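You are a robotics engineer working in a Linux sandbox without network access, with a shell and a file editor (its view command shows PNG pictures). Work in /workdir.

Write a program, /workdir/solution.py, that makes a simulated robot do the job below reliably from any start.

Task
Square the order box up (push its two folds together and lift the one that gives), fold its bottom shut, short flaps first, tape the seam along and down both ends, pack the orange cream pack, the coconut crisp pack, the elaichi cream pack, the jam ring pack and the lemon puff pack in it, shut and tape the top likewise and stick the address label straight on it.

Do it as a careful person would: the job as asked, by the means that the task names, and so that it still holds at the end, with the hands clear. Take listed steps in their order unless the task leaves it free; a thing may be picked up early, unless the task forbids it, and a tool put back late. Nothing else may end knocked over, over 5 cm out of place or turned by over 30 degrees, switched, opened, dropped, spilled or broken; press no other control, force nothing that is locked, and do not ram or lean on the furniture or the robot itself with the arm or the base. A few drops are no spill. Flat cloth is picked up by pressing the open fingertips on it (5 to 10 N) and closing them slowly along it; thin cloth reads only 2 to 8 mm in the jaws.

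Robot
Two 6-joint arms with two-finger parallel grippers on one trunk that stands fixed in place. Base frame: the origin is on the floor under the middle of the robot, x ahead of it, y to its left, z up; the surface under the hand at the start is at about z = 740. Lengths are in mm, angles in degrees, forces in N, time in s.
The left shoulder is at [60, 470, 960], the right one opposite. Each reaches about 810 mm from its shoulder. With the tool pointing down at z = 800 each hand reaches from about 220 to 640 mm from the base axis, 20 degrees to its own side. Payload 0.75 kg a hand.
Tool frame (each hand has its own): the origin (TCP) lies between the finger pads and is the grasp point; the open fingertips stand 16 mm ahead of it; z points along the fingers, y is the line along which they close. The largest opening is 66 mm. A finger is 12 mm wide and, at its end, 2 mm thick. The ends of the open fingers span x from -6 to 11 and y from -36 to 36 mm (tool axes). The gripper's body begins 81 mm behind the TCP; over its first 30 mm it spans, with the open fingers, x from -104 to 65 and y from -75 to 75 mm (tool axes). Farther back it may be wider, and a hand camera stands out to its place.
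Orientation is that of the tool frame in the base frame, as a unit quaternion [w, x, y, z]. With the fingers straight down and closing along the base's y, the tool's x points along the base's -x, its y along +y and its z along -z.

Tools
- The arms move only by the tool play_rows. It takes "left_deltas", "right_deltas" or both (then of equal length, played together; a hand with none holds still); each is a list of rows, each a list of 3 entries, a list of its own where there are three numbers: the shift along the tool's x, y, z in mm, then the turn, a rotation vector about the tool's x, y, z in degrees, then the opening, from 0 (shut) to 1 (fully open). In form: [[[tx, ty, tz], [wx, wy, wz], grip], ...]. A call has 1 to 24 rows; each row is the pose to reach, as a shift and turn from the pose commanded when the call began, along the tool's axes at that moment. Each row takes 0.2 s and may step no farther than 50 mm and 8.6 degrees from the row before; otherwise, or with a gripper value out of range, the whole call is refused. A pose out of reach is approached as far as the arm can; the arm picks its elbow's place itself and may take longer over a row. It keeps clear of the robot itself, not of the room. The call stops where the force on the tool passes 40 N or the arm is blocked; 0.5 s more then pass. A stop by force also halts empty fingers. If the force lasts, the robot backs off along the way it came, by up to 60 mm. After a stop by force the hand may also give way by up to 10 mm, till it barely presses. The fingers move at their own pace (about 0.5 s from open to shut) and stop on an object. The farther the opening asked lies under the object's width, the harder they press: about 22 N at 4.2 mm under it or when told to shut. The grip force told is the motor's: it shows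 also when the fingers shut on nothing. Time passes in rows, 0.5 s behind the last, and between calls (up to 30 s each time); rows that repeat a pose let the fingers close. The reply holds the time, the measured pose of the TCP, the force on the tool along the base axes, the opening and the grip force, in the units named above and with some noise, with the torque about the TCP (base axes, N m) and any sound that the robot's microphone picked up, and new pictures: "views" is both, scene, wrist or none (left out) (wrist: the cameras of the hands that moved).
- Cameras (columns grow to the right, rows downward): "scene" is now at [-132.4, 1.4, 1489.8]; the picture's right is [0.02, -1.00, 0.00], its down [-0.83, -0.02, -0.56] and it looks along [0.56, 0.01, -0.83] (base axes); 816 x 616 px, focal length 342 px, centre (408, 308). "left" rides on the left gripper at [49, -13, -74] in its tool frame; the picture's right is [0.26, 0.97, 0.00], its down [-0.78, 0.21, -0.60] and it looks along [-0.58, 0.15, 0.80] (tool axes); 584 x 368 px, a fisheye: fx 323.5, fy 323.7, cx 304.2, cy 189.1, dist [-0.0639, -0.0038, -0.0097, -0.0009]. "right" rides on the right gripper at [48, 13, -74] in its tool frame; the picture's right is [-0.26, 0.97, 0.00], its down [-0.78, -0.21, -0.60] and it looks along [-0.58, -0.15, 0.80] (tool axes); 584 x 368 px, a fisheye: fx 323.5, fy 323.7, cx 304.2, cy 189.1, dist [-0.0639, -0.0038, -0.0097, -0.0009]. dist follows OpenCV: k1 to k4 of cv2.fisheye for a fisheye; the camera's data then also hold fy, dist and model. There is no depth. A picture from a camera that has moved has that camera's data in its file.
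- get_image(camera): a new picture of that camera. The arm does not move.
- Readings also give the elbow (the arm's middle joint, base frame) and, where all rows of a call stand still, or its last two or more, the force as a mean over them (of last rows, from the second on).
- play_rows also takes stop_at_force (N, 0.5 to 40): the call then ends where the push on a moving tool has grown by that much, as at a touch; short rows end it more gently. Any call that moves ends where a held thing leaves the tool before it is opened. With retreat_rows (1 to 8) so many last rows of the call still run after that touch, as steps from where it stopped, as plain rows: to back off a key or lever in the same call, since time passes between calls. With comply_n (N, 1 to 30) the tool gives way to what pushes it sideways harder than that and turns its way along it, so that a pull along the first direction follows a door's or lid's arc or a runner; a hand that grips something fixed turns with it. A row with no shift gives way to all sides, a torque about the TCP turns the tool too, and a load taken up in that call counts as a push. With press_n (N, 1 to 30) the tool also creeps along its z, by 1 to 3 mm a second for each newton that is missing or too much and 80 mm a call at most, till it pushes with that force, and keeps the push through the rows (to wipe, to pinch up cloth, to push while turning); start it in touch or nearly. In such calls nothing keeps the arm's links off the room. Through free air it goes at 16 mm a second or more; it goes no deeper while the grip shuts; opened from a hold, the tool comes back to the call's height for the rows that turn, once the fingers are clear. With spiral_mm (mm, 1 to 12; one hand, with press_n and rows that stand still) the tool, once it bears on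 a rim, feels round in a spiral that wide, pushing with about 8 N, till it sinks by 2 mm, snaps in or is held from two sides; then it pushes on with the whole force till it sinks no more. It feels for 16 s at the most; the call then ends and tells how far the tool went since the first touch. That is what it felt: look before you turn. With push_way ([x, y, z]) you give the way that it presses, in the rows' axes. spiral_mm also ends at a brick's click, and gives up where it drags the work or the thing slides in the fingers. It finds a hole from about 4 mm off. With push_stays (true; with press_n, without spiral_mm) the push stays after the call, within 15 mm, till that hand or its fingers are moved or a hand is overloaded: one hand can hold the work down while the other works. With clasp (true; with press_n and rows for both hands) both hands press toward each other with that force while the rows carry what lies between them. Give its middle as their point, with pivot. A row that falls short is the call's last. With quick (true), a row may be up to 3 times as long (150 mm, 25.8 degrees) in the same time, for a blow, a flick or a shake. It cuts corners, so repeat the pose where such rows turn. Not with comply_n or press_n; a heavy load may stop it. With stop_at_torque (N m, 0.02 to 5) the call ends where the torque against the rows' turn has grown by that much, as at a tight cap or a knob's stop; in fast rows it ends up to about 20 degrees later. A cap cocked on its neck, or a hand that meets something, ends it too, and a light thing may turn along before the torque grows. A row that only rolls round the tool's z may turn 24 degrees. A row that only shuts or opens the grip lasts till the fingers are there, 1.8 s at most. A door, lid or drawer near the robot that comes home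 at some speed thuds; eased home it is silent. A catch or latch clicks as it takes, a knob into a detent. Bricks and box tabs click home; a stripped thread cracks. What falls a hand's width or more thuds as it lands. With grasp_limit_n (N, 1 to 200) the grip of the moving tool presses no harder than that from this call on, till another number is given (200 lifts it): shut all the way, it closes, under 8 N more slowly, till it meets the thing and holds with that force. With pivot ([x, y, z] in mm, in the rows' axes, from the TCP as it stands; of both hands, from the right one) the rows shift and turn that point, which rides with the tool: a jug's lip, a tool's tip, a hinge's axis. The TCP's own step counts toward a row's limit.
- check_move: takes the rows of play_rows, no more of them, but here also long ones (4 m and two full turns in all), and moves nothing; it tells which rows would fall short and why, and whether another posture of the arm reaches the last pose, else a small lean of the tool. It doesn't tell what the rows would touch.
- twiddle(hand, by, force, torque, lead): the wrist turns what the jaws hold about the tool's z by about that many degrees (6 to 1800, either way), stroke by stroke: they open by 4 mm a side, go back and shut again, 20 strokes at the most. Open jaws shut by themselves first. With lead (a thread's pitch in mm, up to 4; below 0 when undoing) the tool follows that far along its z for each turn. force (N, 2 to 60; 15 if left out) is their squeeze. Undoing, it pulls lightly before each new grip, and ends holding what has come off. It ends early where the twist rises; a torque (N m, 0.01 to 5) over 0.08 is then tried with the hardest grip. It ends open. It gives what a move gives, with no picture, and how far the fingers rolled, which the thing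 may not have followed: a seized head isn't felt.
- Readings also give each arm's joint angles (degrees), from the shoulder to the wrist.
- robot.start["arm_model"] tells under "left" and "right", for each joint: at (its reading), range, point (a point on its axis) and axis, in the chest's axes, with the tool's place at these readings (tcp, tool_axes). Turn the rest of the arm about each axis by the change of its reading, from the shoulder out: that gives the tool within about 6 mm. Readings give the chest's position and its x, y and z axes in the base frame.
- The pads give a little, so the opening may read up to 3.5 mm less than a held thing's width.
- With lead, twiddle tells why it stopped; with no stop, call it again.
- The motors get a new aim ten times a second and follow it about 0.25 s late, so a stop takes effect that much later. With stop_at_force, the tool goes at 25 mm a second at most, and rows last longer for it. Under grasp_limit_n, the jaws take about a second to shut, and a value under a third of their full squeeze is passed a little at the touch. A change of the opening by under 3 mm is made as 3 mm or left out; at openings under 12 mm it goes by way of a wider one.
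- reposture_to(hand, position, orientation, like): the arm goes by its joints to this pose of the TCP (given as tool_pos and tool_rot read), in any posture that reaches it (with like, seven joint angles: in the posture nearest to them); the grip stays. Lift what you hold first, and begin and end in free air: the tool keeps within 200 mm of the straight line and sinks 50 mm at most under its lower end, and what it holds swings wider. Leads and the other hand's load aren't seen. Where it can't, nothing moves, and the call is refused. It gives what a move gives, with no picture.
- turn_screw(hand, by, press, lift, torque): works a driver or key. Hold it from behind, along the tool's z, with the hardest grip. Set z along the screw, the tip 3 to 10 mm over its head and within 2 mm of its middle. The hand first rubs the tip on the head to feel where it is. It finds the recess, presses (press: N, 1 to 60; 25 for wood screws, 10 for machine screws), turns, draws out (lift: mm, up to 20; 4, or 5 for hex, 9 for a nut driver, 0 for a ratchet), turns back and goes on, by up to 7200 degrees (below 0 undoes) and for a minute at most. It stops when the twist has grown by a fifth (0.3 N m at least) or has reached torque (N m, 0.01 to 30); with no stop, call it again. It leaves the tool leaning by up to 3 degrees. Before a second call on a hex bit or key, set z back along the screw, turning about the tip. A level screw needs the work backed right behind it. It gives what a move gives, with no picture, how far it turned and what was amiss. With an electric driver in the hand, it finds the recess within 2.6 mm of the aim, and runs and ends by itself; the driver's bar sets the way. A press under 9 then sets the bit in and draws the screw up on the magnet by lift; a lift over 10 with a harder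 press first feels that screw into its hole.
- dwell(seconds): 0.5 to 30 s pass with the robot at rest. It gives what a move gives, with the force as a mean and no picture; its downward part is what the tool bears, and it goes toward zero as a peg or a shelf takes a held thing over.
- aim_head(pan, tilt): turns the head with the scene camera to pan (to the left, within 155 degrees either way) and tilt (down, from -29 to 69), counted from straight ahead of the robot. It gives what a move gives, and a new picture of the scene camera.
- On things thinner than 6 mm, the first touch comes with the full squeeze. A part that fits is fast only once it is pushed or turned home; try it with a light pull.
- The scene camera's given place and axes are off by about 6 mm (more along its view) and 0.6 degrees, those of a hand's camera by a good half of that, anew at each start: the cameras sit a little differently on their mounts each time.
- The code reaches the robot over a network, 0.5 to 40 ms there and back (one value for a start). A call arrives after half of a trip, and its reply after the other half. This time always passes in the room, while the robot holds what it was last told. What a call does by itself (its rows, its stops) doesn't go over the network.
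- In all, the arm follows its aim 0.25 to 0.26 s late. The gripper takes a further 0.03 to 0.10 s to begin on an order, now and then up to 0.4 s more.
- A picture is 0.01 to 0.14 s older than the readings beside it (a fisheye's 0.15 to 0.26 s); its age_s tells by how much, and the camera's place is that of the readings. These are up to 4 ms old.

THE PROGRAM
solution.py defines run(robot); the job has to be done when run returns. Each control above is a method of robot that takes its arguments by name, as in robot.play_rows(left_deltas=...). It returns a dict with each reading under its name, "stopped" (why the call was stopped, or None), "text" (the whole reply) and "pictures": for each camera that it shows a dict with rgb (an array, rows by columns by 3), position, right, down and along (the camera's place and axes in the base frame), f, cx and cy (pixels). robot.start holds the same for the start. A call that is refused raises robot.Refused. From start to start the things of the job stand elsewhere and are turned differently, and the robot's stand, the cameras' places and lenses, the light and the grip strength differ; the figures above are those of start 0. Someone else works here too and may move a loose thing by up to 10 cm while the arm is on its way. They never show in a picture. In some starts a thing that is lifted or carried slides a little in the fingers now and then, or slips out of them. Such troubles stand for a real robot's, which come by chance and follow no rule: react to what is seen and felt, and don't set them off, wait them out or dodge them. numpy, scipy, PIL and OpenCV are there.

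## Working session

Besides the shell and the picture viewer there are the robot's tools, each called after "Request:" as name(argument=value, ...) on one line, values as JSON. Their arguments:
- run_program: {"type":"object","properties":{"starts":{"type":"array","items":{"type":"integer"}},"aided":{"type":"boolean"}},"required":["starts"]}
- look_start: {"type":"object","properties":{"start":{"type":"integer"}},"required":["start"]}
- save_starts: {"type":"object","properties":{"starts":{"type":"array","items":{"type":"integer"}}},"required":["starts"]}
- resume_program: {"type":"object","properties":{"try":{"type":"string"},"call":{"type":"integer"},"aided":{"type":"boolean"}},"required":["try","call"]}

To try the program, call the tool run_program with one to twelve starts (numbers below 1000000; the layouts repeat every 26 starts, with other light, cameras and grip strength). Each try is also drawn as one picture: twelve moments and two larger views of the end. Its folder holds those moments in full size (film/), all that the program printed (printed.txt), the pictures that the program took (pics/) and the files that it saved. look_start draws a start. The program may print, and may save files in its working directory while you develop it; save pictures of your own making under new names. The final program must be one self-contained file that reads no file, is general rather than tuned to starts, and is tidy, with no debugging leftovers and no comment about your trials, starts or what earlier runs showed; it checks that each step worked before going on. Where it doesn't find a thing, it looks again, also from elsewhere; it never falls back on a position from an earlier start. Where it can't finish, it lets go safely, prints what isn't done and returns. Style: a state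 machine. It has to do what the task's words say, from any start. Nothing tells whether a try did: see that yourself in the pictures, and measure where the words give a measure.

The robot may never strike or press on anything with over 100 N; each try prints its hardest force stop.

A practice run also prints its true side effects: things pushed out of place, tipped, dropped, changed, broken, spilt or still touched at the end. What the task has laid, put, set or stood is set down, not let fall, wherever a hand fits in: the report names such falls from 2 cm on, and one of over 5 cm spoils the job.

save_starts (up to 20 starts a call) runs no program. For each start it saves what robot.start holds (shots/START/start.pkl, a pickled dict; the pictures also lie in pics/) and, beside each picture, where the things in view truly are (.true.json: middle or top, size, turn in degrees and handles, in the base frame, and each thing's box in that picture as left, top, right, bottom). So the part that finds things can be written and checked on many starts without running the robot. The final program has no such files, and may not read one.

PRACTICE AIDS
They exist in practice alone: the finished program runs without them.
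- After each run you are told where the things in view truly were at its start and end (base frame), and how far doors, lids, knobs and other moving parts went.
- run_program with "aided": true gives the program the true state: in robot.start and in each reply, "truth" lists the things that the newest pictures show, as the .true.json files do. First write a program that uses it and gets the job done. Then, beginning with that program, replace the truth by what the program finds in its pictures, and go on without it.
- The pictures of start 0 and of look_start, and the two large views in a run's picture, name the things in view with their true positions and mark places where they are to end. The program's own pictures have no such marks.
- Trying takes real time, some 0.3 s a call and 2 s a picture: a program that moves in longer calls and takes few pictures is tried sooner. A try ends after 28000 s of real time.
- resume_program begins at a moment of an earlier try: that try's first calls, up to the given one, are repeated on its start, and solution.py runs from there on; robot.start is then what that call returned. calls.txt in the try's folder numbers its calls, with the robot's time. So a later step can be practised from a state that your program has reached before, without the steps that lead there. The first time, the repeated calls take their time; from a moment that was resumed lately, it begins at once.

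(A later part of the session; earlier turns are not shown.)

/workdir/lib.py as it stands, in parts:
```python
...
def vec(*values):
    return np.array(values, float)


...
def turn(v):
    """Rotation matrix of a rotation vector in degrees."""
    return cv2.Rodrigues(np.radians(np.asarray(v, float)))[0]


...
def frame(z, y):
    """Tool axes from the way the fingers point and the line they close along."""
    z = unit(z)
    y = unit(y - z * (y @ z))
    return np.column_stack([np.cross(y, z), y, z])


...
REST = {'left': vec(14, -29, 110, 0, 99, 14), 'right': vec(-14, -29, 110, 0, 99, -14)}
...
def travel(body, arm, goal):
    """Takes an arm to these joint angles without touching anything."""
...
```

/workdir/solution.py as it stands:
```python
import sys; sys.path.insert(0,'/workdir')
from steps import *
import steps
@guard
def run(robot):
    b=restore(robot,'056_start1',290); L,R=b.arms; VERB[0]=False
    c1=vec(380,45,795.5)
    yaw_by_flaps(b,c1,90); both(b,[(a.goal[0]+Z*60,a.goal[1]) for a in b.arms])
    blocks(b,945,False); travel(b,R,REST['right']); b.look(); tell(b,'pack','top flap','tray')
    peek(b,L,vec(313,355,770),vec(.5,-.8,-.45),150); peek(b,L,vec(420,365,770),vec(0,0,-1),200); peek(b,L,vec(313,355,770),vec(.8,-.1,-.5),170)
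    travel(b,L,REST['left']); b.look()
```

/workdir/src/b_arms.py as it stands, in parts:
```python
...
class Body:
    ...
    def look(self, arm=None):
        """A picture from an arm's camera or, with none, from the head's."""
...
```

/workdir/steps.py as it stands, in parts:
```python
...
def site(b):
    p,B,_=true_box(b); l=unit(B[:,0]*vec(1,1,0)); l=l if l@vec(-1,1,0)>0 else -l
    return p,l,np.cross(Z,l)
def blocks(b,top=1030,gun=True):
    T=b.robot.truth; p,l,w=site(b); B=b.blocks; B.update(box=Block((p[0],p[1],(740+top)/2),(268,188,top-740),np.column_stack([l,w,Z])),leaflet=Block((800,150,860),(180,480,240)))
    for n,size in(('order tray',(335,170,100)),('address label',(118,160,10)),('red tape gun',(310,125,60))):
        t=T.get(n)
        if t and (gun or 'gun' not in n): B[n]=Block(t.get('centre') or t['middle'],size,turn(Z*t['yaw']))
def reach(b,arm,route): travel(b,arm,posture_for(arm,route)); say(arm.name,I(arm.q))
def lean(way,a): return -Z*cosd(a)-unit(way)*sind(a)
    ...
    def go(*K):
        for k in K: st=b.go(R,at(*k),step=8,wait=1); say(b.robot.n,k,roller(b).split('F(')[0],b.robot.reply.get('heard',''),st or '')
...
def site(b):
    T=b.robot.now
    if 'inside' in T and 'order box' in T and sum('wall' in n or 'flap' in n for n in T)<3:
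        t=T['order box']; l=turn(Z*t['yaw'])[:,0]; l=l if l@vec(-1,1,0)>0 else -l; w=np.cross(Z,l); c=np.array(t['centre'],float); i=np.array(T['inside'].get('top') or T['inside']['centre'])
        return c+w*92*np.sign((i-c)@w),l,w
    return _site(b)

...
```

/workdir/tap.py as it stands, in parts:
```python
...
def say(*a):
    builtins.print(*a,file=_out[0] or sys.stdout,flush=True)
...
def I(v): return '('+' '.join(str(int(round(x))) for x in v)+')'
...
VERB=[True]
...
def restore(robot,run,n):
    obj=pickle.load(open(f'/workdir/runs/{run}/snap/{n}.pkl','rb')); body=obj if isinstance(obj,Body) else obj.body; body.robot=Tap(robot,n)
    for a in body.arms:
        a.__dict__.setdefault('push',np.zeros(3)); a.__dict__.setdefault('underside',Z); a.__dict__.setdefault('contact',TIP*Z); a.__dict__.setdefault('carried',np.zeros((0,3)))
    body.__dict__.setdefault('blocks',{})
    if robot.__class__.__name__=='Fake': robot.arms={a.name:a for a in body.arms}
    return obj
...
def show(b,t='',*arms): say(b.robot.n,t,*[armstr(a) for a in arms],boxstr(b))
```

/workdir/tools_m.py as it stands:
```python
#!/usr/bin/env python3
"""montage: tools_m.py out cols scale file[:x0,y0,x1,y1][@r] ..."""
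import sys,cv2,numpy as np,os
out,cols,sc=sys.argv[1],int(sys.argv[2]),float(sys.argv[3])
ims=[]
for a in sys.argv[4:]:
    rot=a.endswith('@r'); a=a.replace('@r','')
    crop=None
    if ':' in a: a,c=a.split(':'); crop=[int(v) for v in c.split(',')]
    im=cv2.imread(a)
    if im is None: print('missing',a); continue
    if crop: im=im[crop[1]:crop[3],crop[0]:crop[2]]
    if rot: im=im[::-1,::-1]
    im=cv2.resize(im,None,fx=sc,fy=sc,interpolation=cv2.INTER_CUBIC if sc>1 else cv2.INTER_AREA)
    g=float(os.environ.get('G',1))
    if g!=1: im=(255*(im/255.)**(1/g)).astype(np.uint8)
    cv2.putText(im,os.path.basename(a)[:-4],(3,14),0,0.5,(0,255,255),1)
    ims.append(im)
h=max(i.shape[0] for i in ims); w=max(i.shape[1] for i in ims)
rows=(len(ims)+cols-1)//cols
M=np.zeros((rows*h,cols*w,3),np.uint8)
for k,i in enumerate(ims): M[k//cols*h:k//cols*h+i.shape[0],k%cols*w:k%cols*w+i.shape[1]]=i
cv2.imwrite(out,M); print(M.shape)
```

```bash
cd /workdir && cat src/c_calib.py src/d_paths.py; cat dry.py; cat last.sh
```

```text
# ------------------------------------------------------------- calibration

LABEL_LEVEL = TABLE + 75
REST = {'left': vec(14, -29, 110, 0, 99, 14), 'right': vec(-14, -29, 110, 0, 99, -14)}
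SURVEY = {'left': [(-30, -22, 123, -6, 63, -62), (-57, -10, 104, 20, 69, -150), (-43, 35, 35, 11, 64, -135),
                   (-44, 38, 70, 17, 112, -45), (-18, 4, 132, 140, 27, -24), (-66, 19, 115, 68, 68, 120),
                   (-37, 18, 70, 14, 60, 89), (2, 8, 120, -72, 57, 30)],
          'right': [(21, -24, 126, 35, 44, 23), (18, 10, 117, 79, 33, -17), (36, 52, 60, 92, 38, -20),
                    (50, 58, 25, -16, 77, 20), (74, 60, 37, -72, 102, -25), (72, 21, 92, -28, 36, -3),
                    (18, 7, 87, -6, 42, -150), (7, 29, 72, 51, 89, 19)]}


def finger_mask(views):
    """True where the pictures of one hand show the room and not its own fingers."""
    bright = np.percentile([view.rgb.max(2) for view in views], 70, axis=0)
    return cv2.erode((bright > 0.5 * np.median(bright[:120, 200:400])).astype(np.uint8), np.ones((9, 9))) > 0


def match_features(views, masks):
    """Each view's key points, and the pairs of them that look alike in two views."""
    sift = cv2.SIFT_create(1500, contrastThreshold=0.012)
    pixels, looks, pairs = [], [], {}
    for view, mask in zip(views, masks):
        keys, look = sift.detectAndCompute(cv2.cvtColor(view.rgb, cv2.COLOR_RGB2GRAY), mask)
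        if look is None or len(keys) < 10:
            raise Trouble('a camera shows nothing')
        pixels.append(np.array([key.pt for key in keys]) - 0.25)
        looks.append(np.sqrt(look / look.sum(1, keepdims=True)))
    for i in range(len(views)):
        for j in range(i):
            likeness = looks[i] @ looks[j].T
            rows, best = np.arange(len(likeness)), likeness.argmax(1)
            first = likeness[rows, best]
            mutual = likeness.max(0)[best] == first
            likeness[rows, best] = 0
            good = mutual & (1 - first < 0.6 * (1 - likeness.max(1)))
            pairs[i, j] = np.column_stack([rows[good], best[good]])
    return pixels, pairs


def triangulate(origins, rays):
    across = np.eye(3) - rays[:, :, None] * rays[:, None, :]
    return np.linalg.solve(across.sum(0) + 1e-9 * np.eye(3), np.einsum('nij,nj->i', across, origins))


def landmarks(views, pixels, pairs, gate):
    """Points seen in several views whose rays meet within the gate (degrees), and their sightings."""
    rays = [view.ray(p) for view, p in zip(views, pixels)]
    groups = {}
    for (i, j), found in pairs.items():
        normal = np.cross(views[j].p - views[i].p, rays[i][found[:, 0]])
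        miss = np.abs((normal * rays[j][found[:, 1]]).sum(1)) / np.linalg.norm(normal, axis=1)
        for a, b in found[miss < sind(gate)].tolist():
            one, other = groups.get((i, a), {i: a}), groups.get((j, b), {j: b})
            if not one.keys() & other.keys():
                joined = {**one, **other}
                groups.update({key: joined for key in joined.items()})
    points, sightings = [], []
    for group in {id(group): group for group in groups.values()}.values():
        origins = np.array([views[i].p for i in group])
        ways = np.array([rays[i][k] for i, k in group.items()])
        if len(group) < (3 if gate > 1 else 2) or np.ptp(ways, axis=0).max() < 0.12:
            continue
        point = triangulate(origins, ways)
        cosine = ((point - origins) * ways).sum(1) / np.linalg.norm(point - origins, axis=1)
        if cosine.min() > cosd(gate) and TABLE - 30 < point[2] < TABLE + 350 and 150 < point[0] < 1100:
            sightings += [(i, len(points), *pixels[i][k]) for i, k in group.items()]
            points.append(point)
    return np.array(points), np.array(sightings)


def adjust(views, shifts, prior, points, sightings, on_label):
    """Bundle adjustment; moves the views and returns their summed shifts and each sighting's miss."""
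    seen_by, which = sightings[:, :2].astype(int).T
    count = len(views)
    for _ in range(8):
        miss, by_point = np.zeros((len(which), 2)), np.zeros((len(which), 2, 3))
        for i, view in enumerate(views):
            own = seen_by == i
            at = view.pixel(points[which[own]])
            miss[own] = at - sightings[own, 2:]
            by_point[own] = np.stack([view.pixel(points[which[own]] + 0.01 * e) - at for e in np.eye(3)], 2) * 100
        lever = points[which] - np.array([view.p for view in views])[seen_by]
        by_view = np.concatenate([-by_point, np.radians(np.cross(by_point, lever[:, None]))], 2)
        size = np.linalg.norm(miss, axis=1)
        weight = 2 / (1 + (size / max(0.5, 1.5 * np.median(size))) ** 2)
        view_rows = np.zeros((len(which), 2, count, 6))
        view_rows[np.arange(len(which)), :, seen_by] = by_view
        view_rows = view_rows.reshape(len(which), 2, -1)
        full = np.concatenate([by_point, view_rows, miss[..., None]], 2) * np.sqrt(weight)[:, None, None]
        blocks = np.zeros((len(points), 3, full.shape[2]))
        np.add.at(blocks, which, np.einsum('nai,naj->nij', full[..., :3], full))
        blocks[on_label, 2, 2] += 0.3
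        blocks[on_label, 2, -1] += 0.3 * np.clip(points[on_label, 2] - LABEL_LEVEL, -5, 5)
        solved = np.linalg.solve(blocks[..., :3] + 1e-4 * np.eye(3), blocks[..., 3:])
        flat = full[..., 3:].reshape(2 * len(which), -1)
        normal = flat.T @ flat - blocks[..., 3:].reshape(-1, 6 * count + 1).T @ solved.reshape(-1, 6 * count + 1)
        change = -np.linalg.solve(normal[:-1, :-1] + prior, normal[:-1, -1] + prior @ shifts)
        points = points - solved @ np.append(change, 1)
        shifts = shifts + change
        for view, step in zip(views, change.reshape(-1, 6)):
            view.p, view.R = view.p + step[:3], turn(step[3:]) @ view.R
    return shifts, size


def calibrate(body, views, label):
    """Finds the joint offsets and how the cameras sit from overlapping pictures of the table."""
    for arm in body.arms:
        arm.clear = finger_mask([view for view in views if view.arm is arm])
    spread = np.concatenate([vec(1, 1, 1, 2.5, 1.5, 1.5, 2.5, 2.5, 2.5, 0.35, 0.35, 0.35)] * 2
                            + [vec(6, 6, 8, 0.6, 0.6, 0.6)]) ** 2
    model, loose = np.zeros((6 * len(views), 30)), np.eye(6 * len(views)) * 1e-3
    for i, view in enumerate(views):
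        rows = slice(6 * i, 6 * i + 6)
        if view.arm is None:
            model[rows, 24:] = np.eye(6)
        else:
            first = 12 * body.arms.index(view.arm)
            joints = jacobian(view.arm.shoulder, view.q, view.p)
            model[rows, first:first + 12] = np.hstack([joints, np.kron(np.eye(2), view.tool)])
            loose[rows, rows] += joints * vec(0.03, 0.03, 0.03, 0.05, 0.05, 0.05) ** 2 @ joints.T
    prior = np.linalg.inv(model * spread @ model.T + loose)
    pixels, pairs = match_features(views, [view.arm and view.arm.clear.astype(np.uint8) for view in views])
    shifts = np.zeros(6 * len(views))
    for gate in (5.0, 1.5, 0.5, 0.4):
        points, sightings = landmarks(views, pixels, pairs, gate)
        if len(points) < 40:
            raise Trouble('too few landmarks to calibrate on')
        on_label = (np.abs(points - label) < (45, 30, 8)).all(1) & (gate < 1)
        shifts, miss = adjust(views, shifts, prior, points, sightings, on_label)
    found = spread * (model.T @ prior @ shifts)
    for arm, own in zip(body.arms, found[:24].reshape(2, 12)):
        arm.offset, arm.goal_q = arm.offset + own[:6], arm.goal_q + own[:6]
        arm.mount = (arm.mount[0] + own[6:9], turn(own[9:]) @ arm.mount[1])
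    body.head_shift, body.head_turn = body.head_shift + found[24:27], turn(found[27:]) @ body.head_turn
    return np.bincount(sightings[miss < 1.5, 0].astype(int), minlength=len(views))


# ------------------------------------------------------- ways through free air

class Block:
    """A box-shaped piece of the room that the arms keep out of."""

    def __init__(self, centre, size, axes=np.eye(3)):
        self.centre, self.half, self.axes = np.asarray(centre, float), np.asarray(size, float) / 2, axes

    def distance(self, points):
        over = np.abs((points - self.centre) @ self.axes) - self.half
        return np.linalg.norm(np.maximum(over, 0), axis=-1) + np.minimum(over.max(-1), 0)


FURNITURE = [Block((600, 0, TABLE - 200), (2000, 2000, 400)), Block((-330, 0, 433), (1000, 1400, 800)),
             Block((-170, 0, 1200), (200, 200, 800))]


def lattice(xs, ys, zs):
    return np.stack(np.meshgrid(xs, ys, zs), -1).reshape(-1, 3).astype(float)


PALM = np.vstack([lattice((-22, 22), np.linspace(-76, 76, 7), (-97, -71)), lattice((40, 62), (-24, 24), (-90, -70)),
                  lattice((-42, 20), (-35, 0, 35), (-120, -150, -175, -200)),
                  *(lattice([x], (-23, 23), [z]) for x, z in ((-100, -92), (-117, -117), (-80, -135), (-70, -100)))])
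FINGER = vec((-4, 1, 17), (8, 1, 17), (-11, 10, 0), (11, 10, 0), (-19, 20, -25), (16, 20, -25), (-27, 25, -48),
             (27, 25, -48), (-19, 5, -25), (16, 5, -25))


def outline(arm, q):
    """Balls (centres and radii) that cover an arm and what it carries."""
    p, R, joints, _ = chain(arm.shoulder, q)
    finger = FINGER + Y * arm.grip * 33
    hand = p + np.vstack([PALM, finger, finger * (1, -1, 1), arm.carried]) @ R.T
    links = np.vstack([np.linspace(joints[1], joints[2], 7), np.linspace(joints[2], joints[3], 9)])
    return np.vstack([hand, links]), np.repeat((0.0, 40.0), (len(hand), len(links)))


def clearance(body, arm, q):
    """How far an arm at these joint angles stays from the room and from the other arm."""
    points, radii = outline(arm, q)
    other = body.left if arm is body.right else body.right
    others, other_radii = outline(other, other.goal_q)
    room = min((block.distance(points) - radii).min() for block in FURNITURE + list(body.blocks.values()))
    return min(room, (cdist(points, others) - radii[:, None] - other_radii).min() - 10)


def leg_is_free(body, arm, one, other, margins):
    """Whether a straight way of the joints keeps its distance and spares what is carried."""
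    count = int(np.abs((other - one) * (3, 3, 2, 1, 1, 0.6)).sum() / 7) + 2
    for k in sorted(np.linspace(0, 1, count), key=lambda k: abs(k - 0.5)):
        q = one + (other - one) * k
        margin = min(30, margins[0] + k * count * 5, margins[1] + (1 - k) * count * 5)
        if clearance(body, arm, q) < margin or (chain(arm.shoulder, q)[1] @ arm.underside)[2] > 0.55:
            return False
    return True


def find_way(body, arm, goal):
    """Joint angles to pass through on a free way to the goal: two trees grow towards each other."""
    random = np.random.default_rng(0)
    trees = [[([q], min(30, clearance(body, arm, q) - 3))] for q in (arm.goal_q, goal)]

    def joins(one, other):
        return leg_is_free(body, arm, one[0][-1], other[0][-1], (one[1], other[1]))

    def nearest(tree, q):
        return sorted(tree, key=lambda node: np.abs(node[0][-1] - q).sum() + 60 * len(node[0]))

    if joins(trees[0][0], trees[1][0]):
        return [goal]
    for attempt in range(600):
        own, other = trees[attempt % 2], trees[1 - attempt % 2]
        mix = random.uniform(0, 1, 2)
        q = own[0][0][0] + (other[0][0][0] - own[0][0][0]) * mix[0]
        q[:3] += (REST[arm.name][:3] - q[:3]) * mix[1]
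        q = q + random.normal(0, 1, 6) * (10, 10, 10, 20, 20, 20) * min(2, attempt / 30)
        if joint_room(q) < 8 or abs(q[4]) < 12 or clearance(body, arm, q) < 35:
            continue
        parent = next((node for node in nearest(own, q)[:2] if joins(node, ([q], 30))), None)
        if parent:
            own.append((parent[0] + [q], 30))
            for node in nearest(other, q)[:3]:
                if joins(own[-1], node):
                    way = own[-1][0] + node[0][::-1]
                    return (way[::-1] if attempt % 2 else way)[1:]
    raise Trouble(f'the {arm.name} arm finds no free way')


def travel(body, arm, goal):
    """Takes an arm to these joint angles without touching anything."""
    for end in find_way(body, arm, goal):
        start = arm.goal_q
        count = int(np.abs((end - start) / (40, 30, 30, 50, 40, 70)).max()) + 1
        for q in np.linspace(start, end, count + 1)[1:]:
            body.swing(arm, q)


def posture_for(arm, route, margin=4):
    """Joint angles for the first pose of a route from which the arm can follow all of it with most room."""
    rated = []
    for first in postures(arm.shoulder, *route[0][:2]):
        q, room = first, joint_room(first)
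        for (p0, R0, *_), (p1, R1, *_) in zip(route, route[1:]):
            twist = turn_of(R0.T @ R1)
            count = int(max(np.linalg.norm(p1 - p0) / 30, np.linalg.norm(twist) / 6)) + 1
            for k in np.linspace(0, 1, count + 1)[1:]:
                found = postures(arm.shoulder, p0 + (p1 - p0) * k, R0 @ turn(twist * k))
                new = min(found, key=lambda near: np.abs(near - q).sum(), default=q + 90)
                room = min(room, joint_room(new), abs(new[4]) - 4, 2 * (22 - np.abs(new - q).max()))
                q = new
        if room > margin:
            rated.append((min(room, 20) - np.abs(first - arm.goal_q).sum() / 100, first))
    if not rated:
        raise Trouble(f'the {arm.name} arm has no posture for {np.round(route[0][0])}')
    return max(rated, key=lambda item: item[0])[1]
"""dry run of solution.py on a purely kinematic stand-in: python dry.py run call"""
import sys,os,runpy,copy; sys.path.insert(0,'/workdir')
from tap import *
import tap
from scipy.spatial import cKDTree
def _box(x,y,z,n=5): return np.array([(a,b,c) for a in np.linspace(*x,n) for b in np.linspace(*y,n+3) for c in np.linspace(*z,3)])
def hand_points(o):
    P=[_box((-22,22),(-76,76),(-97,-71)),_box((40,62),(-24,24),(-90,-70)),_box((-42,20),(-35,35),(-200,-97)),_box((-42,20),(-35,35),(-170,-120))]
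    P.append(np.array([(x,y,z) for x,z in((-100,-92),(-117,-117),(-80,-135),(-70,-105),(-50,-120)) for y in(-23,0,23)]))
    for z in np.linspace(17,-70,12):
        x0,x1=np.interp(-z,(-17,48),(-4,-27)),np.interp(-z,(-17,25,48),(8,16,27)); y1=o/2+min(25,2+(17-z)*.47)
        P.append(np.array([(x,s*y,z) for x in np.linspace(x0,x1,3) for s in(1,-1) for y in(o/2+(17-z)*.12,y1)]))
    return np.vstack(P)
def line():
    import traceback; return [t.lineno for t in traceback.extract_stack() if 'solution' in t.filename or 'steps' in t.filename]
class Fake:
    def check(s):
        P={}
        for n,a in s.arms.items():
            p,R,J,_=chain(a.shoulder,s.q[n]+a.offset); P[n]=p+np.vstack([hand_points(s.r[n+'_opening']),getattr(a,'carried',np.zeros((0,3)))])@R.T
            arm=np.linspace(J[2],J[3],12); P[n]=np.vstack([P[n]]+[arm+d*30 for d in(X,-X,Y,-Y,Z,-Z)])
        A=np.vstack(list(P.values()))
        for k,v in(('hands',cKDTree(P['left']).query(P['right'])[0].min()),('table',A[:,2].min()-740),('stand',np.maximum(A[:,0]-170,A[:,2]-833).min()),('pitch',min(abs(q[4]) for q in s.q.values())),('room',min(joint_room(q) for q in s.q.values()))):
            if v<s.low.get(k,(1e9,))[0]: s.low[k]=(round(float(v)),line(),[I(chain(a.shoulder,s.q[n]+a.offset)[0]) for n,a in s.arms.items()] if k=='hands' else '')
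    low={}
    class Refused(Exception): pass
    def __init__(s,run,n):
        log=[e for e in readlog(run) if e['n']<=n]; s.r={}; T={}
        for e in log:
            s.r.update({k:v for k,v in e['r'].items() if k!='pictures'})
            T={t['name']:t for t in e['r'].get('truth') or []} or T
        s.r['truth']=list(T.values()); s.r['stopped']=None; s.start=dict(s.r); s.t=0
        b=pickle.load(open(f'/workdir/runs/{run}/snap/{n}.pkl','rb')); b=b if isinstance(b,Body) else b.body
        s.arms={a.name:a for a in b.arms}; s.aim={a.name:a.aim for a in b.arms}; s.q={a.name:a.motors for a in b.arms}; s.room=99
    def put(s,name,p,R,near):
        a=s.arms[name]; q=min(postures(a.shoulder,p,R),key=lambda q:np.abs(q-near).sum()); s.q[name]=q; s.room=min(s.room,joint_room(q))
        q=q+SAG+SAG_PER_NM*a.torque(q); p,R=chain(a.shoulder,q)[:2]
        s.r[name+'_joint angles']=np.insert(q*a.signs,2,0).tolist(); s.r[name+'_tool_pos']=p.tolist(); s.r[name+'_tool_rot']=to_quat(R)
    def play_rows(s,**k):
        Q={}
        for name in s.arms:
            rows=k.get(name+'_deltas')
            if not rows: continue
            p0,R0=s.aim[name]; last=(p0,R0); n=len(rows)
            for t,w,g in rows:
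                p,R=p0+R0@t,R0@turn(w); d=turn_of(last[1].T@R)
                if np.linalg.norm(p-last[0])>50 or np.linalg.norm(d)>8.6: raise s.Refused(f'step {np.linalg.norm(p-last[0]):.0f} mm {np.linalg.norm(d):.1f} deg')
                last=(p,R); s.put(name,p,R,s.q[name]); Q.setdefault(name,[]).append((s.q[name],66*g))
            s.aim[name]=last; s.r[name+'_opening']=66*g
        for i in range(n):
            for name in Q: s.q[name],s.r[name+'_opening']=Q[name][i]
            s.check()
        s.t+=n*.2+.5; return dict(s.r)
    def reposture_to(s,hand,position,orientation,like):
        s.aim[hand]=(np.array(position),from_quat(orientation)); s.put(hand,*s.aim[hand],np.array(like)[[0,1,3,4,5,6]]*s.arms[hand].signs); s.t+=3; s.check(); return dict(s.r)
    def dwell(s,seconds): s.t+=seconds; return dict(s.r)
    def aim_head(s,**k): return dict(s.r)
    def get_image(s,camera):
        return dict(s.r,pictures={camera:dict(rgb=np.zeros((368,584,3),np.uint8),position=[0,0,1500],right=[0,-1,0],down=[-1,0,0],along=[0,0,-1],f=330,cx=292,cy=184)})
f=Fake(sys.argv[1],int(sys.argv[2])); os.makedirs('/workdir/tmp/dry',exist_ok=True); os.chdir('/workdir/tmp/dry')
try: runpy.run_path('/workdir/solution.py')['run'](f); print(f'dry ok, {f.t:.0f} s, ',f.low)
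except Exception as e:
    import traceback; print('DRY FAILED',repr(e),[t.lineno for t in traceback.extract_tb(e.__traceback__) if 'solution' in t.filename or 'steps' in t.filename])
#!/bin/bash
# prints printed.txt of the newest run and montages its pictures: last.sh [cols scale glob]
D=$(ls -d /workdir/runs/* | tail -1); ln -sfn $D /workdir/last; echo $D; cut -c1-${W:-260} $D/printed.txt $D/out.txt | tail -${N:-80}
```

Request:
resume_program(try="056_start1", call=290, aided=true)

```text
start 1: the program ran to its end; ended at 553 s after 34 calls; force stops 0; side effects: none; picture: runs/057_start1/film.png
truly, at the start (base frame, mm): order box middle [421.0, 104.0, 742.0], turned -84.0 degrees; orange cream pack middle [313.0, 355.0, 766.0], turned -84.0 degrees; order box inside top [374.0, 99.0, 833.0], turned -84.0 degrees; coconut crisp pack middle [376.0, 367.0, 766.0], turned -87.0 degrees; elaichi cream pack middle [440.0, 367.0, 766.0], turned -83.0 degrees; jam ring pack middle [503.0, 379.0, 766.0], turned -86.0 degrees; lemon puff pack middle [568.0, 379.0, 766.0], turned -84.0 degrees; address label middle [637.0, -190.0, 815.0], turned -90.0 degrees; order box back bottom flap middle [340.0, -85.0, 752.0], turned to 0.0 degrees (shut 90.0, open 0.0); order box back wall middle [438.0, -75.0, 752.0], turned to 178.0 degrees (shut 90.0, open 0.0); order box front bottom flap middle [322.0, 94.0, 742.0], turned to 0.0 degrees (shut 90.0, open 0.0); order box left bottom flap middle [322.0, 135.0, 749.0], turned to 0.0 degrees (shut 90.0, open 0.0); order box left wall middle [417.0, 144.0, 749.0], turned to 2.0 degrees (shut 90.0, open 0.0); order tray middle [440.0, 370.0, 746.0], turned -85.0 degrees; order box back top flap middle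 [537.0, -65.0, 752.0], turned to 0.0 degrees (shut 90.0, open 0.0); order box front top flap middle [519.0, 114.0, 742.0], turned to 0.0 degrees (shut 90.0, open 0.0)
truly, at the end (base frame, mm): order box middle [473.0, 44.0, 795.0], turned -89.0 degrees; orange cream pack middle [313.0, 355.0, 766.0], turned -84.0 degrees; coconut crisp pack middle [376.0, 367.0, 766.0], turned -87.0 degrees; elaichi cream pack middle [440.0, 367.0, 766.0], turned -83.0 degrees; jam ring pack middle [503.0, 379.0, 766.0], turned -86.0 degrees; lemon puff pack middle [568.0, 379.0, 766.0], turned -84.0 degrees; address label middle [637.0, -190.0, 815.0], turned -90.0 degrees; red tape gun middle [425.0, -465.0, 769.0], turned -15.0 degrees; order box left top flap middle [379.0, 178.0, 890.0], turned to -0.9 degrees (shut 90.0, open 0.0); order tray middle [440.0, 370.0, 746.0], turned -85.0 degrees
truly, parts that move: order box back bottom flap turns from 90 (shut) to 0 (open) degrees: 0 at the start, 0 to 90.2 on the way, 90 at the end; order box back wall turns from 90 (shut) to 0 (open) degrees: 178 at the start, 88.3 to 178 on the way, 88.3 at the end; order box front bottom flap turns from 90 (shut) to 0 (open) degrees: 0 at the start, 0 to 90 on the way, 90 at the end; order box left bottom flap turns from 90 (shut) to 0 (open) degrees: 0 at the start, 0 to 90 on the way, 89.8 at the end; order box left wall turns from 90 (shut) to 0 (open) degrees: 2 at the start, 2 to 91.7 on the way, 91.7 at the end; order box back top flap turns from 90 (shut) to 0 (open) degrees: 0 at the start, -0.4 to 0.3 on the way, 0.3 at the end; order box front top flap turns from 90 (shut) to 0 (open) degrees: 0 at the start, 0 to 1.2 on the way, 0.5 at the end; order box right bottom flap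 turns from 90 (shut) to 0 (open) degrees: 90 at the start, 89.8 to 90 on the way, 89.8 at the end
```

```bash
cd /workdir && ./last.sh; ls last/p last/film
```

```text
/workdir/runs/057_start1
left (-45 26 72 0 83 -44)
right (45 25 73 0 82 46)
303 pinch L(401 132 916) lag(0 0 -2) push(0 1 2) F(-1 1 2) o2 R(396 -131 918) lag(0 1 0) push(-1 -1 1) F(1 2 5) o2 box(400 1 795) l89/-0 w/-0 h/90 e2 lbf=90 lw=92 rbf=90 rw=92
304 turned L(379 175 929) lag(-1 -2 0) push(0 1 2) F(2 -3 -1) o2 R(380 -87 929) lag(0 0 0) push(-1 -1 2) F(-2 -3 -2) o2 box(381 45 808) l91/0 w/-0 h/90 e2 lbf=90 lw=92 rbf=90 rw=92
306 down box(381 45 795) l90/0 w/0 h/90 e3 lbf=90 lw=92 rbf=90 rw=92
   T orange cream pack {'centre': [313.0, 355.0, 766.0], 'size': [135.0, 47.0, 44.0], 'yaw': -84.0, 'tilt': 0, 'foot_top_z': [744.0, 788.0]}
   T coconut crisp pack {'centre': [376.0, 367.0, 766.0], 'size': [135.0, 47.0, 44.0], 'yaw': -87.0, 'tilt': 0, 'foot_top_z': [744.0, 788.0]}
   T elaichi cream pack {'centre': [440.0, 367.0, 766.0], 'size': [135.0, 47.0, 44.0], 'yaw': -83.0, 'tilt': 0, 'foot_top_z': [744.0, 788.0]}
   T jam ring pack {'centre': [503.0, 379.0, 766.0], 'size': [135.0, 47.0, 44.0], 'yaw': -86.0, 'tilt': 0, 'foot_top_z': [744.0, 788.0]}
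   T lemon puff pack {'centre': [568.0, 379.0, 766.0], 'size': [135.0, 47.0, 44.0], 'yaw': -84.0, 'tilt': 0, 'foot_top_z': [744.0, 788.0]}
   T left top flap {'centre': [379.0, 178.0, 890.0], 'handles': [[379.0, 179.0, 927.0]], 'axis': [1.0, -0.01, 0.0], 'pivot': [379.0, 177.0, 844.0], 'now': -0.9}
   T back top flap {'centre': [289.0, 47.0, 894.0], 'handles': [[289.0, 47.0, 931.0]], 'axis': [-0.02, 1.0, 0.0], 'pivot': [289.0, 47.0, 848.0], 'now': 0.3}
   T front top flap {'centre': [472.0, 44.0, 894.0], 'handles': [[472.0, 44.0, 931.0]], 'axis': [0.02, -1.0, 0.0], 'pivot': [472.0, 44.0, 848.0], 'now': 0.5}
   T right top flap {'centre': [383.0, -87.0, 890.0], 'handles': [[383.0, -87.0, 927.0]], 'axis': [-1.0, 0.01, 0.0], 'pivot': [383.0, -86.0, 844.0], 'now': -0.4}
no view
no view
last/film:
00_473s.png
01_501s.png
02_501s.png
03_512s.png
04_512s.png
05_541s.png
06_541s.png
07_542s.png
08_542s.png
09_553s.png
10_553s.png
11_553s.png

last/p:
290_scene.png
312_scene.pkl
312_scene.png
319_left.pkl
319_left.png
324_scene.pkl
324_scene.png
```

```bash
cd /workdir && ./tools_m.py tmp/m.png 2 1.3 last/p/319_left.png last/p/324_scene.png:130,130,580,420
```

```text
(478, 1518, 3)
```

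View /workdir/tmp/m.png

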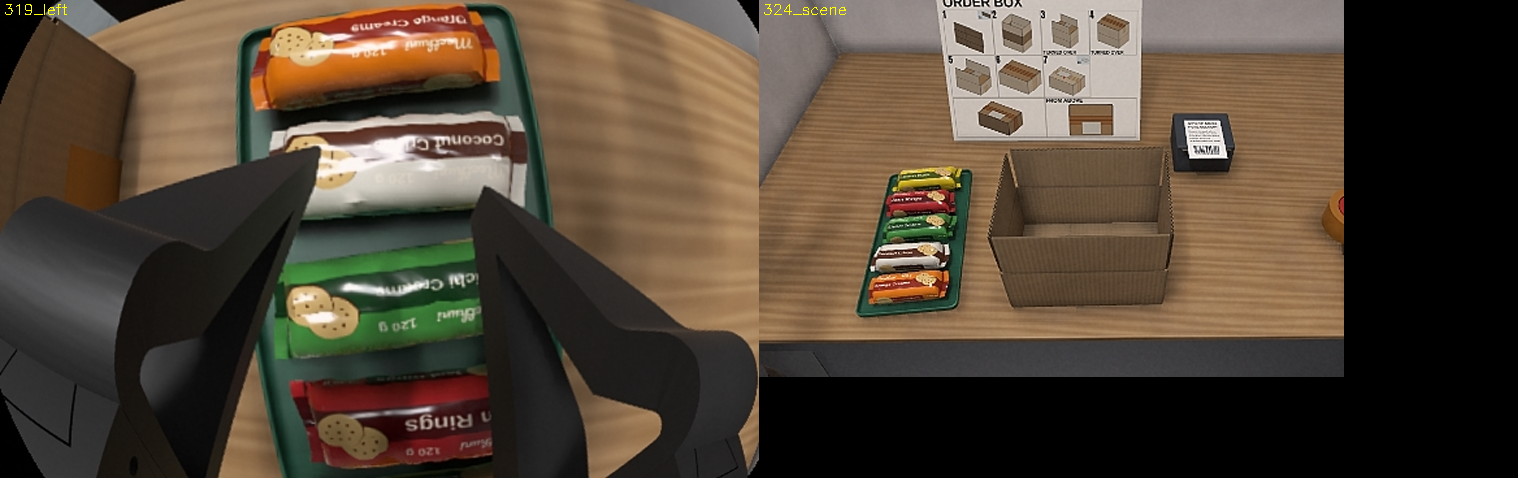

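```bash
cd /workdir && cat >> steps.py <<'E'

PACKS=['orange cream pack','coconut crisp pack','elaichi cream pack','jam ring pack','lemon puff pack']
def packs_in(b,c,l,w):
    for n in PACKS:
        t=b.robot.now.get(n)
        if t: d=np.array(t['centre'])-c; say('   ',n[:6],I([d@l,d@w,t['centre'][2]]),t['yaw'],t['tilt'],t['foot_top_z'],{k:v for k,v in t.items() if k not in('name','box','centre','size','yaw','tilt','foot_top_z')} or '')
def pack_one(b,name,c,l,w,e0,e1,probe=False,t=20):
    L=b.left; k=b.robot.truth[name]; u=turn(Z*k['yaw'])[:,0]; u=u if u[1]>0 else -u; p=np.array(k['centre']); L.contact=Z*10
    def at(p,u,g=None): T=frame(lean(u,t),np.cross(u,Z)); return p-T@L.contact,T,g
    def inb(e,z,g=None): return at(vec(c[0],c[1],z)+l*e-w*8,w,g)
    hi=p*vec(1,1,0)+Z*985
    route=[at(p+Z*90,u),at(p,u),at(hi,u),inb(e0,985),inb(e0,772),inb(e1,772)]
    b.go(L,(*L.goal,.87)); reach(b,L,route)
    if probe:
        for dz in(20,10):
            b.go(L,at(p+Z*dz,u),step=15); b.go(L,at(p+Z*dz,u,0),wait=6,grasp_limit_n=8); say('probe',dz,L.opening); b.go(L,at(p+Z*dz,u,.87),wait=3,grasp_limit_n=200)
    b.go(L,at(p,u),step=15); show(b,'at',L); b.go(L,at(p,u,.6),wait=3); L.load=(1.2,L.contact); b.go(L,at(p+Z*30,u),step=10); b.go(L,at(hi,u),inb(e0,985)); show(b,'over',L)
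    b.look(); packs_in(b,c,l,w)
    b.go(L,inb(e0,830)); b.go(L,inb(e0,773),inb(e1,773),inb(e1,770),step=10); show(b,'in',L); L.load=(0,O)
    b.go(L,inb(e1,770,.8),wait=3); b.look(L); b.go(L,inb(e1,830),step=15); b.go(L,inb(e1*.5,985)); b.look(L); packs_in(b,c,l,w)
E
cat > solution.py <<'E'
import sys; sys.path.insert(0,'/workdir')
from steps import *
import steps
@guard
def run(robot):
    b=restore(robot,'057_start1',324); L,R=b.arms; VERB[0]=False
    c,l,w=site(b); blocks(b,945,False); b.blocks['order tray'].half[2]=44
    b.robot.truth.update(b.robot.now)
    for i,(n,(e0,e1)) in enumerate(zip(PACKS,[(-45,-50),(8,-50),(45,50),(-0,50),(0,0)])):
        pack_one(b,n,c,l,w,e0,e1,probe=i==0)
    travel(b,L,REST['left']); b.look(); packs_in(b,c,l,w); show(b,'end')
E
sed -i 's/^    if robot.__class__.__name__==.Fake.: robot.arms=.*/&/' tap.py; python dry.py 057_start1 324 | tail -5; cat tmp/dry/out.txt | grep left
```

```text
dry ok, 166 s,  {'hands': (462, [64, 10, 194], ['(424 67 1005)', '(255 -520 1097)']), 'table': (17, [64, 10, 194], ''), 'stand': (61, [64, 10, 193], ''), 'pitch': (26, [64, 10, 194], ''), 'room': (26, [64, 10, 194], '')}
left (-10 -4 140 -29 43 95)
left (-6 6 126 -27 48 100)
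left (-5 15 113 -26 51 94)
left (-3 26 95 -24 59 96)
left (-2 37 76 -22 66 91)
```

Request:
resume_program(try="057_start1", call=324, aided=true)

```text
start 1: the program ran to its end; ended at 697 s after 109 calls; force stops 4, the hardest at 43 N; side effects: order pack5 was dropped, not set down; coconut crisp pack was let fall 4 cm into its place; lemon puff pack was let fall 8 cm into its place; picture: runs/058_start1/film.png
truly, at the start (base frame, mm): order box middle [421.0, 104.0, 742.0], turned -84.0 degrees; orange cream pack middle [313.0, 355.0, 766.0], turned -84.0 degrees; order box inside top [374.0, 99.0, 833.0], turned -84.0 degrees; coconut crisp pack middle [376.0, 367.0, 766.0], turned -87.0 degrees; elaichi cream pack middle [440.0, 367.0, 766.0], turned -83.0 degrees; jam ring pack middle [503.0, 379.0, 766.0], turned -86.0 degrees; lemon puff pack middle [568.0, 379.0, 766.0], turned -84.0 degrees; address label middle [637.0, -190.0, 815.0], turned -90.0 degrees; order box back bottom flap middle [340.0, -85.0, 752.0], turned to 0.0 degrees (shut 90.0, open 0.0); order box back wall middle [438.0, -75.0, 752.0], turned to 178.0 degrees (shut 90.0, open 0.0); order box front bottom flap middle [322.0, 94.0, 742.0], turned to 0.0 degrees (shut 90.0, open 0.0); order box left bottom flap middle [322.0, 135.0, 749.0], turned to 0.0 degrees (shut 90.0, open 0.0); order box left wall middle [417.0, 144.0, 749.0], turned to 2.0 degrees (shut 90.0, open 0.0); order tray middle [440.0, 370.0, 746.0], turned -85.0 degrees; order box back top flap middle [537.0, -65.0, 752.0], turned to 0.0 degrees (shut 90.0, open 0.0); order box front top flap middle [519.0, 114.0, 742.0], turned to 0.0 degrees (shut 90.0, open 0.0)
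truly, at the end (base frame, mm): order box middle [531.0, 165.0, 795.0], turned -96.0 degrees; orange cream pack middle [462.0, 249.0, 769.0], turned -8.0 degrees; order box inside top [440.0, 174.0, 748.0], turned -96.0 degrees; coconut crisp pack middle [455.0, 197.0, 767.0], turned -8.0 degrees; elaichi cream pack middle [464.0, 227.0, 813.0], turned -19.0 degrees; jam ring pack middle [450.0, 143.0, 768.0], turned -15.0 degrees; lemon puff pack middle [441.0, 75.0, 769.0], turned -12.0 degrees; address label middle [637.0, -190.0, 815.0], turned -90.0 degrees; order box left top flap middle [449.0, 275.0, 877.0], turned to 44.6 degrees (shut 90.0, open 0.0); red tape gun middle [425.0, -465.0, 769.0], turned -15.0 degrees; order box back top flap middle [349.0, 187.0, 894.0], turned to 0.2 degrees (shut 90.0, open 0.0); order tray middle [446.0, 405.0, 746.0], turned -94.0 degrees; order box left wall middle [453.0, 307.0, 795.0], turned to 91.1 degrees (shut 90.0, open 0.0)
truly, parts that move: order box back bottom flap turns from 90 (shut) to 0 (open) degrees: 0 at the start, 0 to 90 on the way, 90 at the end; order box back wall turns from 90 (shut) to 0 (open) degrees: 178 at the start, 88.3 to 178 on the way, 88.9 at the end; order box front bottom flap turns from 90 (shut) to 0 (open) degrees: 0 at the start, 0 to 90 on the way, 90 at the end; order box left bottom flap turns from 90 (shut) to 0 (open) degrees: 0 at the start, 0 to 89.8 on the way, 89.7 at the end; order box left wall turns from 90 (shut) to 0 (open) degrees: 2 at the start, 2 to 91.7 on the way, 91.1 at the end; order box back top flap turns from 90 (shut) to 0 (open) degrees: 0 at the start, 0 to 0.3 on the way, 0.2 at the end; order box front top flap turns from 90 (shut) to 0 (open)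 degrees: 0 at the start, -3.6 to 0.5 on the way, -1.4 at the end; order box right top flap turns from 90 (shut) to 0 (open) degrees: -0 at the start, -17.3 to -0 on the way, -3 at the end
```

```bash
cd /workdir && ./last.sh; ls last/p | grep png | tr '\n' ' '
```

```text
/workdir/runs/058_start1
probe 10 46.8
334 at L(311 358 775) lag(-2 0 0) push(1 1 2) F(0 0 1) o58 box(380 45 795) l90/-0 w/-0 h/90 e3 fbf=90 lbf=90 lw=92
337 over L(421 70 995) lag(-1 1 0) push(1 -1 0) F(-2 2 -2) o46 box(381 45 795) l90/0 w/-0 h/90 e3 fbf=90 lbf=90 lw=92 rw=92
    orange (-43 -7 987) -19.0 0 [965.0, 1010.0] 
    coconu (220 138 766) -87.0 0 [744.0, 788.0] 
    elaich (242 78 766) -83.0 0 [744.0, 788.0] 
    jam ri (274 22 766) -86.0 0 [744.0, 788.0] 
    lemon  (296 -39 766) -84.0 0 [744.0, 788.0] 
341 in L(427 63 791) lag(7 -1 12) push(2 -3 -10) F(-6 7 14) o46 box(403 45 795) l85/-0 w/-0 h/90 e3 fbf=90 lbf=90 lw=92 rbf=90 rw=92
    orange (-51 -9 766) -10.0 0 [743.0, 788.0] 
    coconu (220 138 766) -87.0 0 [744.0, 788.0] 
    elaich (242 78 766) -83.0 0 [744.0, 788.0] 
    jam ri (274 22 766) -86.0 0 [744.0, 788.0] 
    lemon  (296 -39 766) -84.0 0 [744.0, 788.0] 
left (-6 6 126 -27 49 100)
354 at L(376 371 776) lag(0 0 0) push(0 0 0) F(1 0 1) o57 box(403 46 796) l85/-0 w/-0 h/90 e3 bbf=90 fbf=90 lbf=90 lw=92
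357 over L(438 119 995) lag(-1 0 0) push(1 -1 -1) F(-2 3 -3) o46 box(403 45 795) l85/-0 w/0 h/90 e3 fbf=90 lbf=90 lw=92
    orange (-51 -9 766) -10.0 0 [743.0, 788.0] 
    coconu (10 -8 987) -19.0 0 [965.0, 1009.0] 
    elaich (242 78 766) -83.0 0 [744.0, 788.0] 
    jam ri (274 22 766) -86.0 0 [744.0, 788.0] 
    lemon  (296 -39 766) -84.0 0 [744.0, 788.0] 
361 L(433 92 860) lag(0 0 0) push(0 0 0) F(0 1 -2) o46 stopped in row 4 (left hand): the force on the tool passed its limit at 40 N (the readings {'stopped in row 4 (left hand)': 'the force on the tool passed its limit at 40 N (the readings are from after the 
361 in L(433 92 860) lag(0 0 0) push(0 0 0) F(0 1 -2) o46 box(415 83 795) l81/0 w/-0 h/90 e3 bbf=90 fbf=90 lbf=90 ltf=33 lw=91
    orange (34 8 769) -8.0 28 [739.0, 800.0] 
    coconu (-25 1 767) -8.0 90 [743.0, 790.0] 
    elaich (242 78 766) -83.0 0 [744.0, 788.0] 
    jam ri (274 22 766) -86.0 0 [744.0, 788.0] 
    lemon  (296 -39 766) -84.0 0 [744.0, 788.0] 
left (-5 15 113 -25 51 94)
374 at L(439 370 776) lag(0 -1 0) push(0 0 0) F(1 0 1) o57 box(418 114 796) l83/-0 w/-0 h/90 e2 bbf=90 fbf=90 lbf=90 ltf=25 lw=91
377 over L(450 154 995) lag(-1 0 0) push(1 -1 0) F(-3 2 -2) o46 box(419 114 795) l83/-0 w/-0 h/90 e2 fbf=90 lbf=90 ltf=25 lw=91
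    orange (34 8 769) -8.0 28 [739.0, 800.0] 
    coconu (-25 1 767) -8.0 90 [743.0, 790.0] 
    elaich (47 -7 987) -19.0 1 [964.0, 1010.0] 
    jam ri (274 22 766) -86.0 0 [744.0, 788.0] 
    lemon  (296 -39 766) -84.0 0 [744.0, 788.0] 
381 L(453 136 819) lag(0 0 0) push(0 0 0) F(1 0 3) o46 stopped in row 8 (left hand): the force on the tool passed its limit at 40 N (the readings {'stopped in row 8 (left hand)': 'the force on the tool passed its limit at 40 N (the readings are from after the 
381 in L(453 136 819) lag(0 0 0) push(0 0 0) F(1 0 3) o46 box(437 152 795) l81/-0 w/-0 h/90 e3 bbf=90 fbf=90 lbf=90 ltf=68 rbf=90 rw=91
    orange (96 7 769) -9.0 19 [740.0, 797.0] 
    coconu (37 1 767) -9.0 90 [743.0, 791.0] 
    elaich (45 -9 812) -20.0 0 [790.0, 834.0] 
    jam ri (294 23 766) -93.0 0 [744.0, 788.0] 
    lemon  (308 -40 766) -91.0 0 [744.0, 788.0] 
left (0 27 92 -22 64 103)
394 at L(509 401 774) lag(-1 0 -1) push(-1 0 2) F(0 0 2) o57 box(439 172 796) l82/-0 w/0 h/90 e3 bbf=90 fbf=90 lbf=90 ltf=45 lw=91
397 over L(434 111 995) lag(-2 0 0) push(2 -1 -1) F(-3 3 -3) o46 box(440 172 795) l82/-0 w/-0 h/90 e2 bbf=90 fbf=90 ltf=45 rbf=90 rw=91
    orange (96 7 769) -9.0 19 [740.0, 797.0] 
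    coconu (37 1 767) -9.0 90 [743.0, 791.0] 
    elaich (45 -9 812) -20.0 0 [790.0, 834.0] 
    jam ri (1 -6 989) -19.0 0 [966.0, 1011.0] 
    lemon  (308 -40 766) -91.0 0 [744.0, 788.0] 
401 in L(448 141 791) lag(-5 -18 12) push(4 2 -9) F(-4 -3 14) o46 box(441 175 796) l82/0 w/0 h/90 e2 bbf=90 fbf=90 lbf=90 rbf=90 rw=91
    orange (142 18 769) -9.0 0 [747.0, 791.0] 
    coconu (91 7 767) -9.0 90 [743.0, 791.0] 
    elaich (122 9 813) -20.0 1 [790.0, 836.0] 
    jam ri (38 -5 768) -17.0 7 [742.0, 794.0] 
    lemon  (310 -39 766) -93.0 0 [744.0, 788.0] 
left (-1 39 72 -21 72 99)
415 at L(573 394 776) lag(0 -1 1) push(0 0 0) F(0 0 1) o57 box(439 180 795) l82/0 w/-0 h/90 e3 bbf=90 fbf=90 lbf=90 ltf=45 lw=91
418 over L(435 110 995) lag(-2 -2 1) push(1 1 0) F(-3 3 -2) o46 box(441 180 795) l83/-0 w/-0 h/89 e2 fbf=90 ltf=45 rbf=90 rw=91
    orange (142 18 769) -9.0 0 [747.0, 791.0] 
    coconu (91 7 767) -9.0 90 [743.0, 791.0] 
    elaich (122 9 813) -20.0 1 [790.0, 836.0] 
    jam ri (38 -5 768) -17.0 7 [742.0, 794.0] 
    lemon  (0 -5 988) -20.0 0 [966.0, 1010.0] 
422 L(437 82 853) lag(0 0 0) push(0 0 0) F(0 2 4) o46 stopped in row 6 (left hand): the force on the tool passed its limit at 40 N (the readings {'stopped in row 6 (left hand)': 'the force on the tool passed its limit at 40 N (the readings are from after the s
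422 in L(437 82 853) lag(0 0 0) push(0 0 0) F(0 2 4) o46 box(441 178 796) l83/-0 w/-0 h/90 e2 bbf=90 fbf=90 rbf=90 rtf=-17 rw=91
423 L(443 76 852) lag(0 0 0) push(0 0 0) F(-1 1 4) o53 stopped in row 5 (left hand): the force on the tool passed its limit at 43 N (the readings {'stopped in row 5 (left hand)': 'the force on the tool passed its limit at 43 N (the readings are from after the 
    orange (138 17 769) -8.0 0 [747.0, 791.0] 
    coconu (87 7 767) -8.0 90 [743.0, 790.0] 
    elaich (118 8 813) -19.0 1 [790.0, 836.0] 
    jam ri (34 -7 768) -15.0 7 [742.0, 794.0] 
    lemon  (-33 -21 769) -12.0 0 [747.0, 791.0] 
    orange (138 17 769) -8.0 0 [747.0, 791.0] 
    coconu (87 7 767) -8.0 90 [743.0, 790.0] 
    elaich (118 8 813) -19.0 1 [790.0, 836.0] 
    jam ri (34 -7 768) -15.0 7 [742.0, 794.0] 
    lemon  (-33 -21 769) -12.0 0 [747.0, 791.0] 
433 end box(439 176 795) l84/-0 w/0 h/90 e1 ltf=45 lw=91
324_scene.png 339_scene.png 344_left.png 348_left.png 359_scene.png 364_left.png 368_left.png 379_scene.png 384_left.png 388_left.png 399_scene.png 404_left.png 408_left.png 420_scene.png 425_left.png 429_left.png 433_scene.png 
```

```bash
cd /workdir && head -8 last/out.txt; ./tools_m.py tmp/m.png 3 0.9 last/p/339_scene.png:200,130,580,370 last/p/344_left.png last/p/348_left.png last/p/359_scene.png:200,130,580,370 last/p/364_left.png last/p/368_left.png
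```

```text
left (-10 -5 139 -28 43 94)
probe 20 46.8
probe 10 46.8
334 at L(311 358 775) lag(-2 0 0) push(1 1 2) F(0 0 1) o58 box(380 45 795) l90/-0 w/-0 h/90 e3 fbf=90 lbf=90 lw=92
337 over L(421 70 995) lag(-1 1 0) push(1 -1 0) F(-2 2 -2) o46 box(381 45 795) l90/0 w/-0 h/90 e3 fbf=90 lbf=90 lw=92 rw=92
    orange (-43 -7 987) -19.0 0 [965.0, 1010.0] 
    coconu (220 138 766) -87.0 0 [744.0, 788.0] 
    elaich (242 78 766) -83.0 0 [744.0, 788.0] 
(662, 1578, 3)
```

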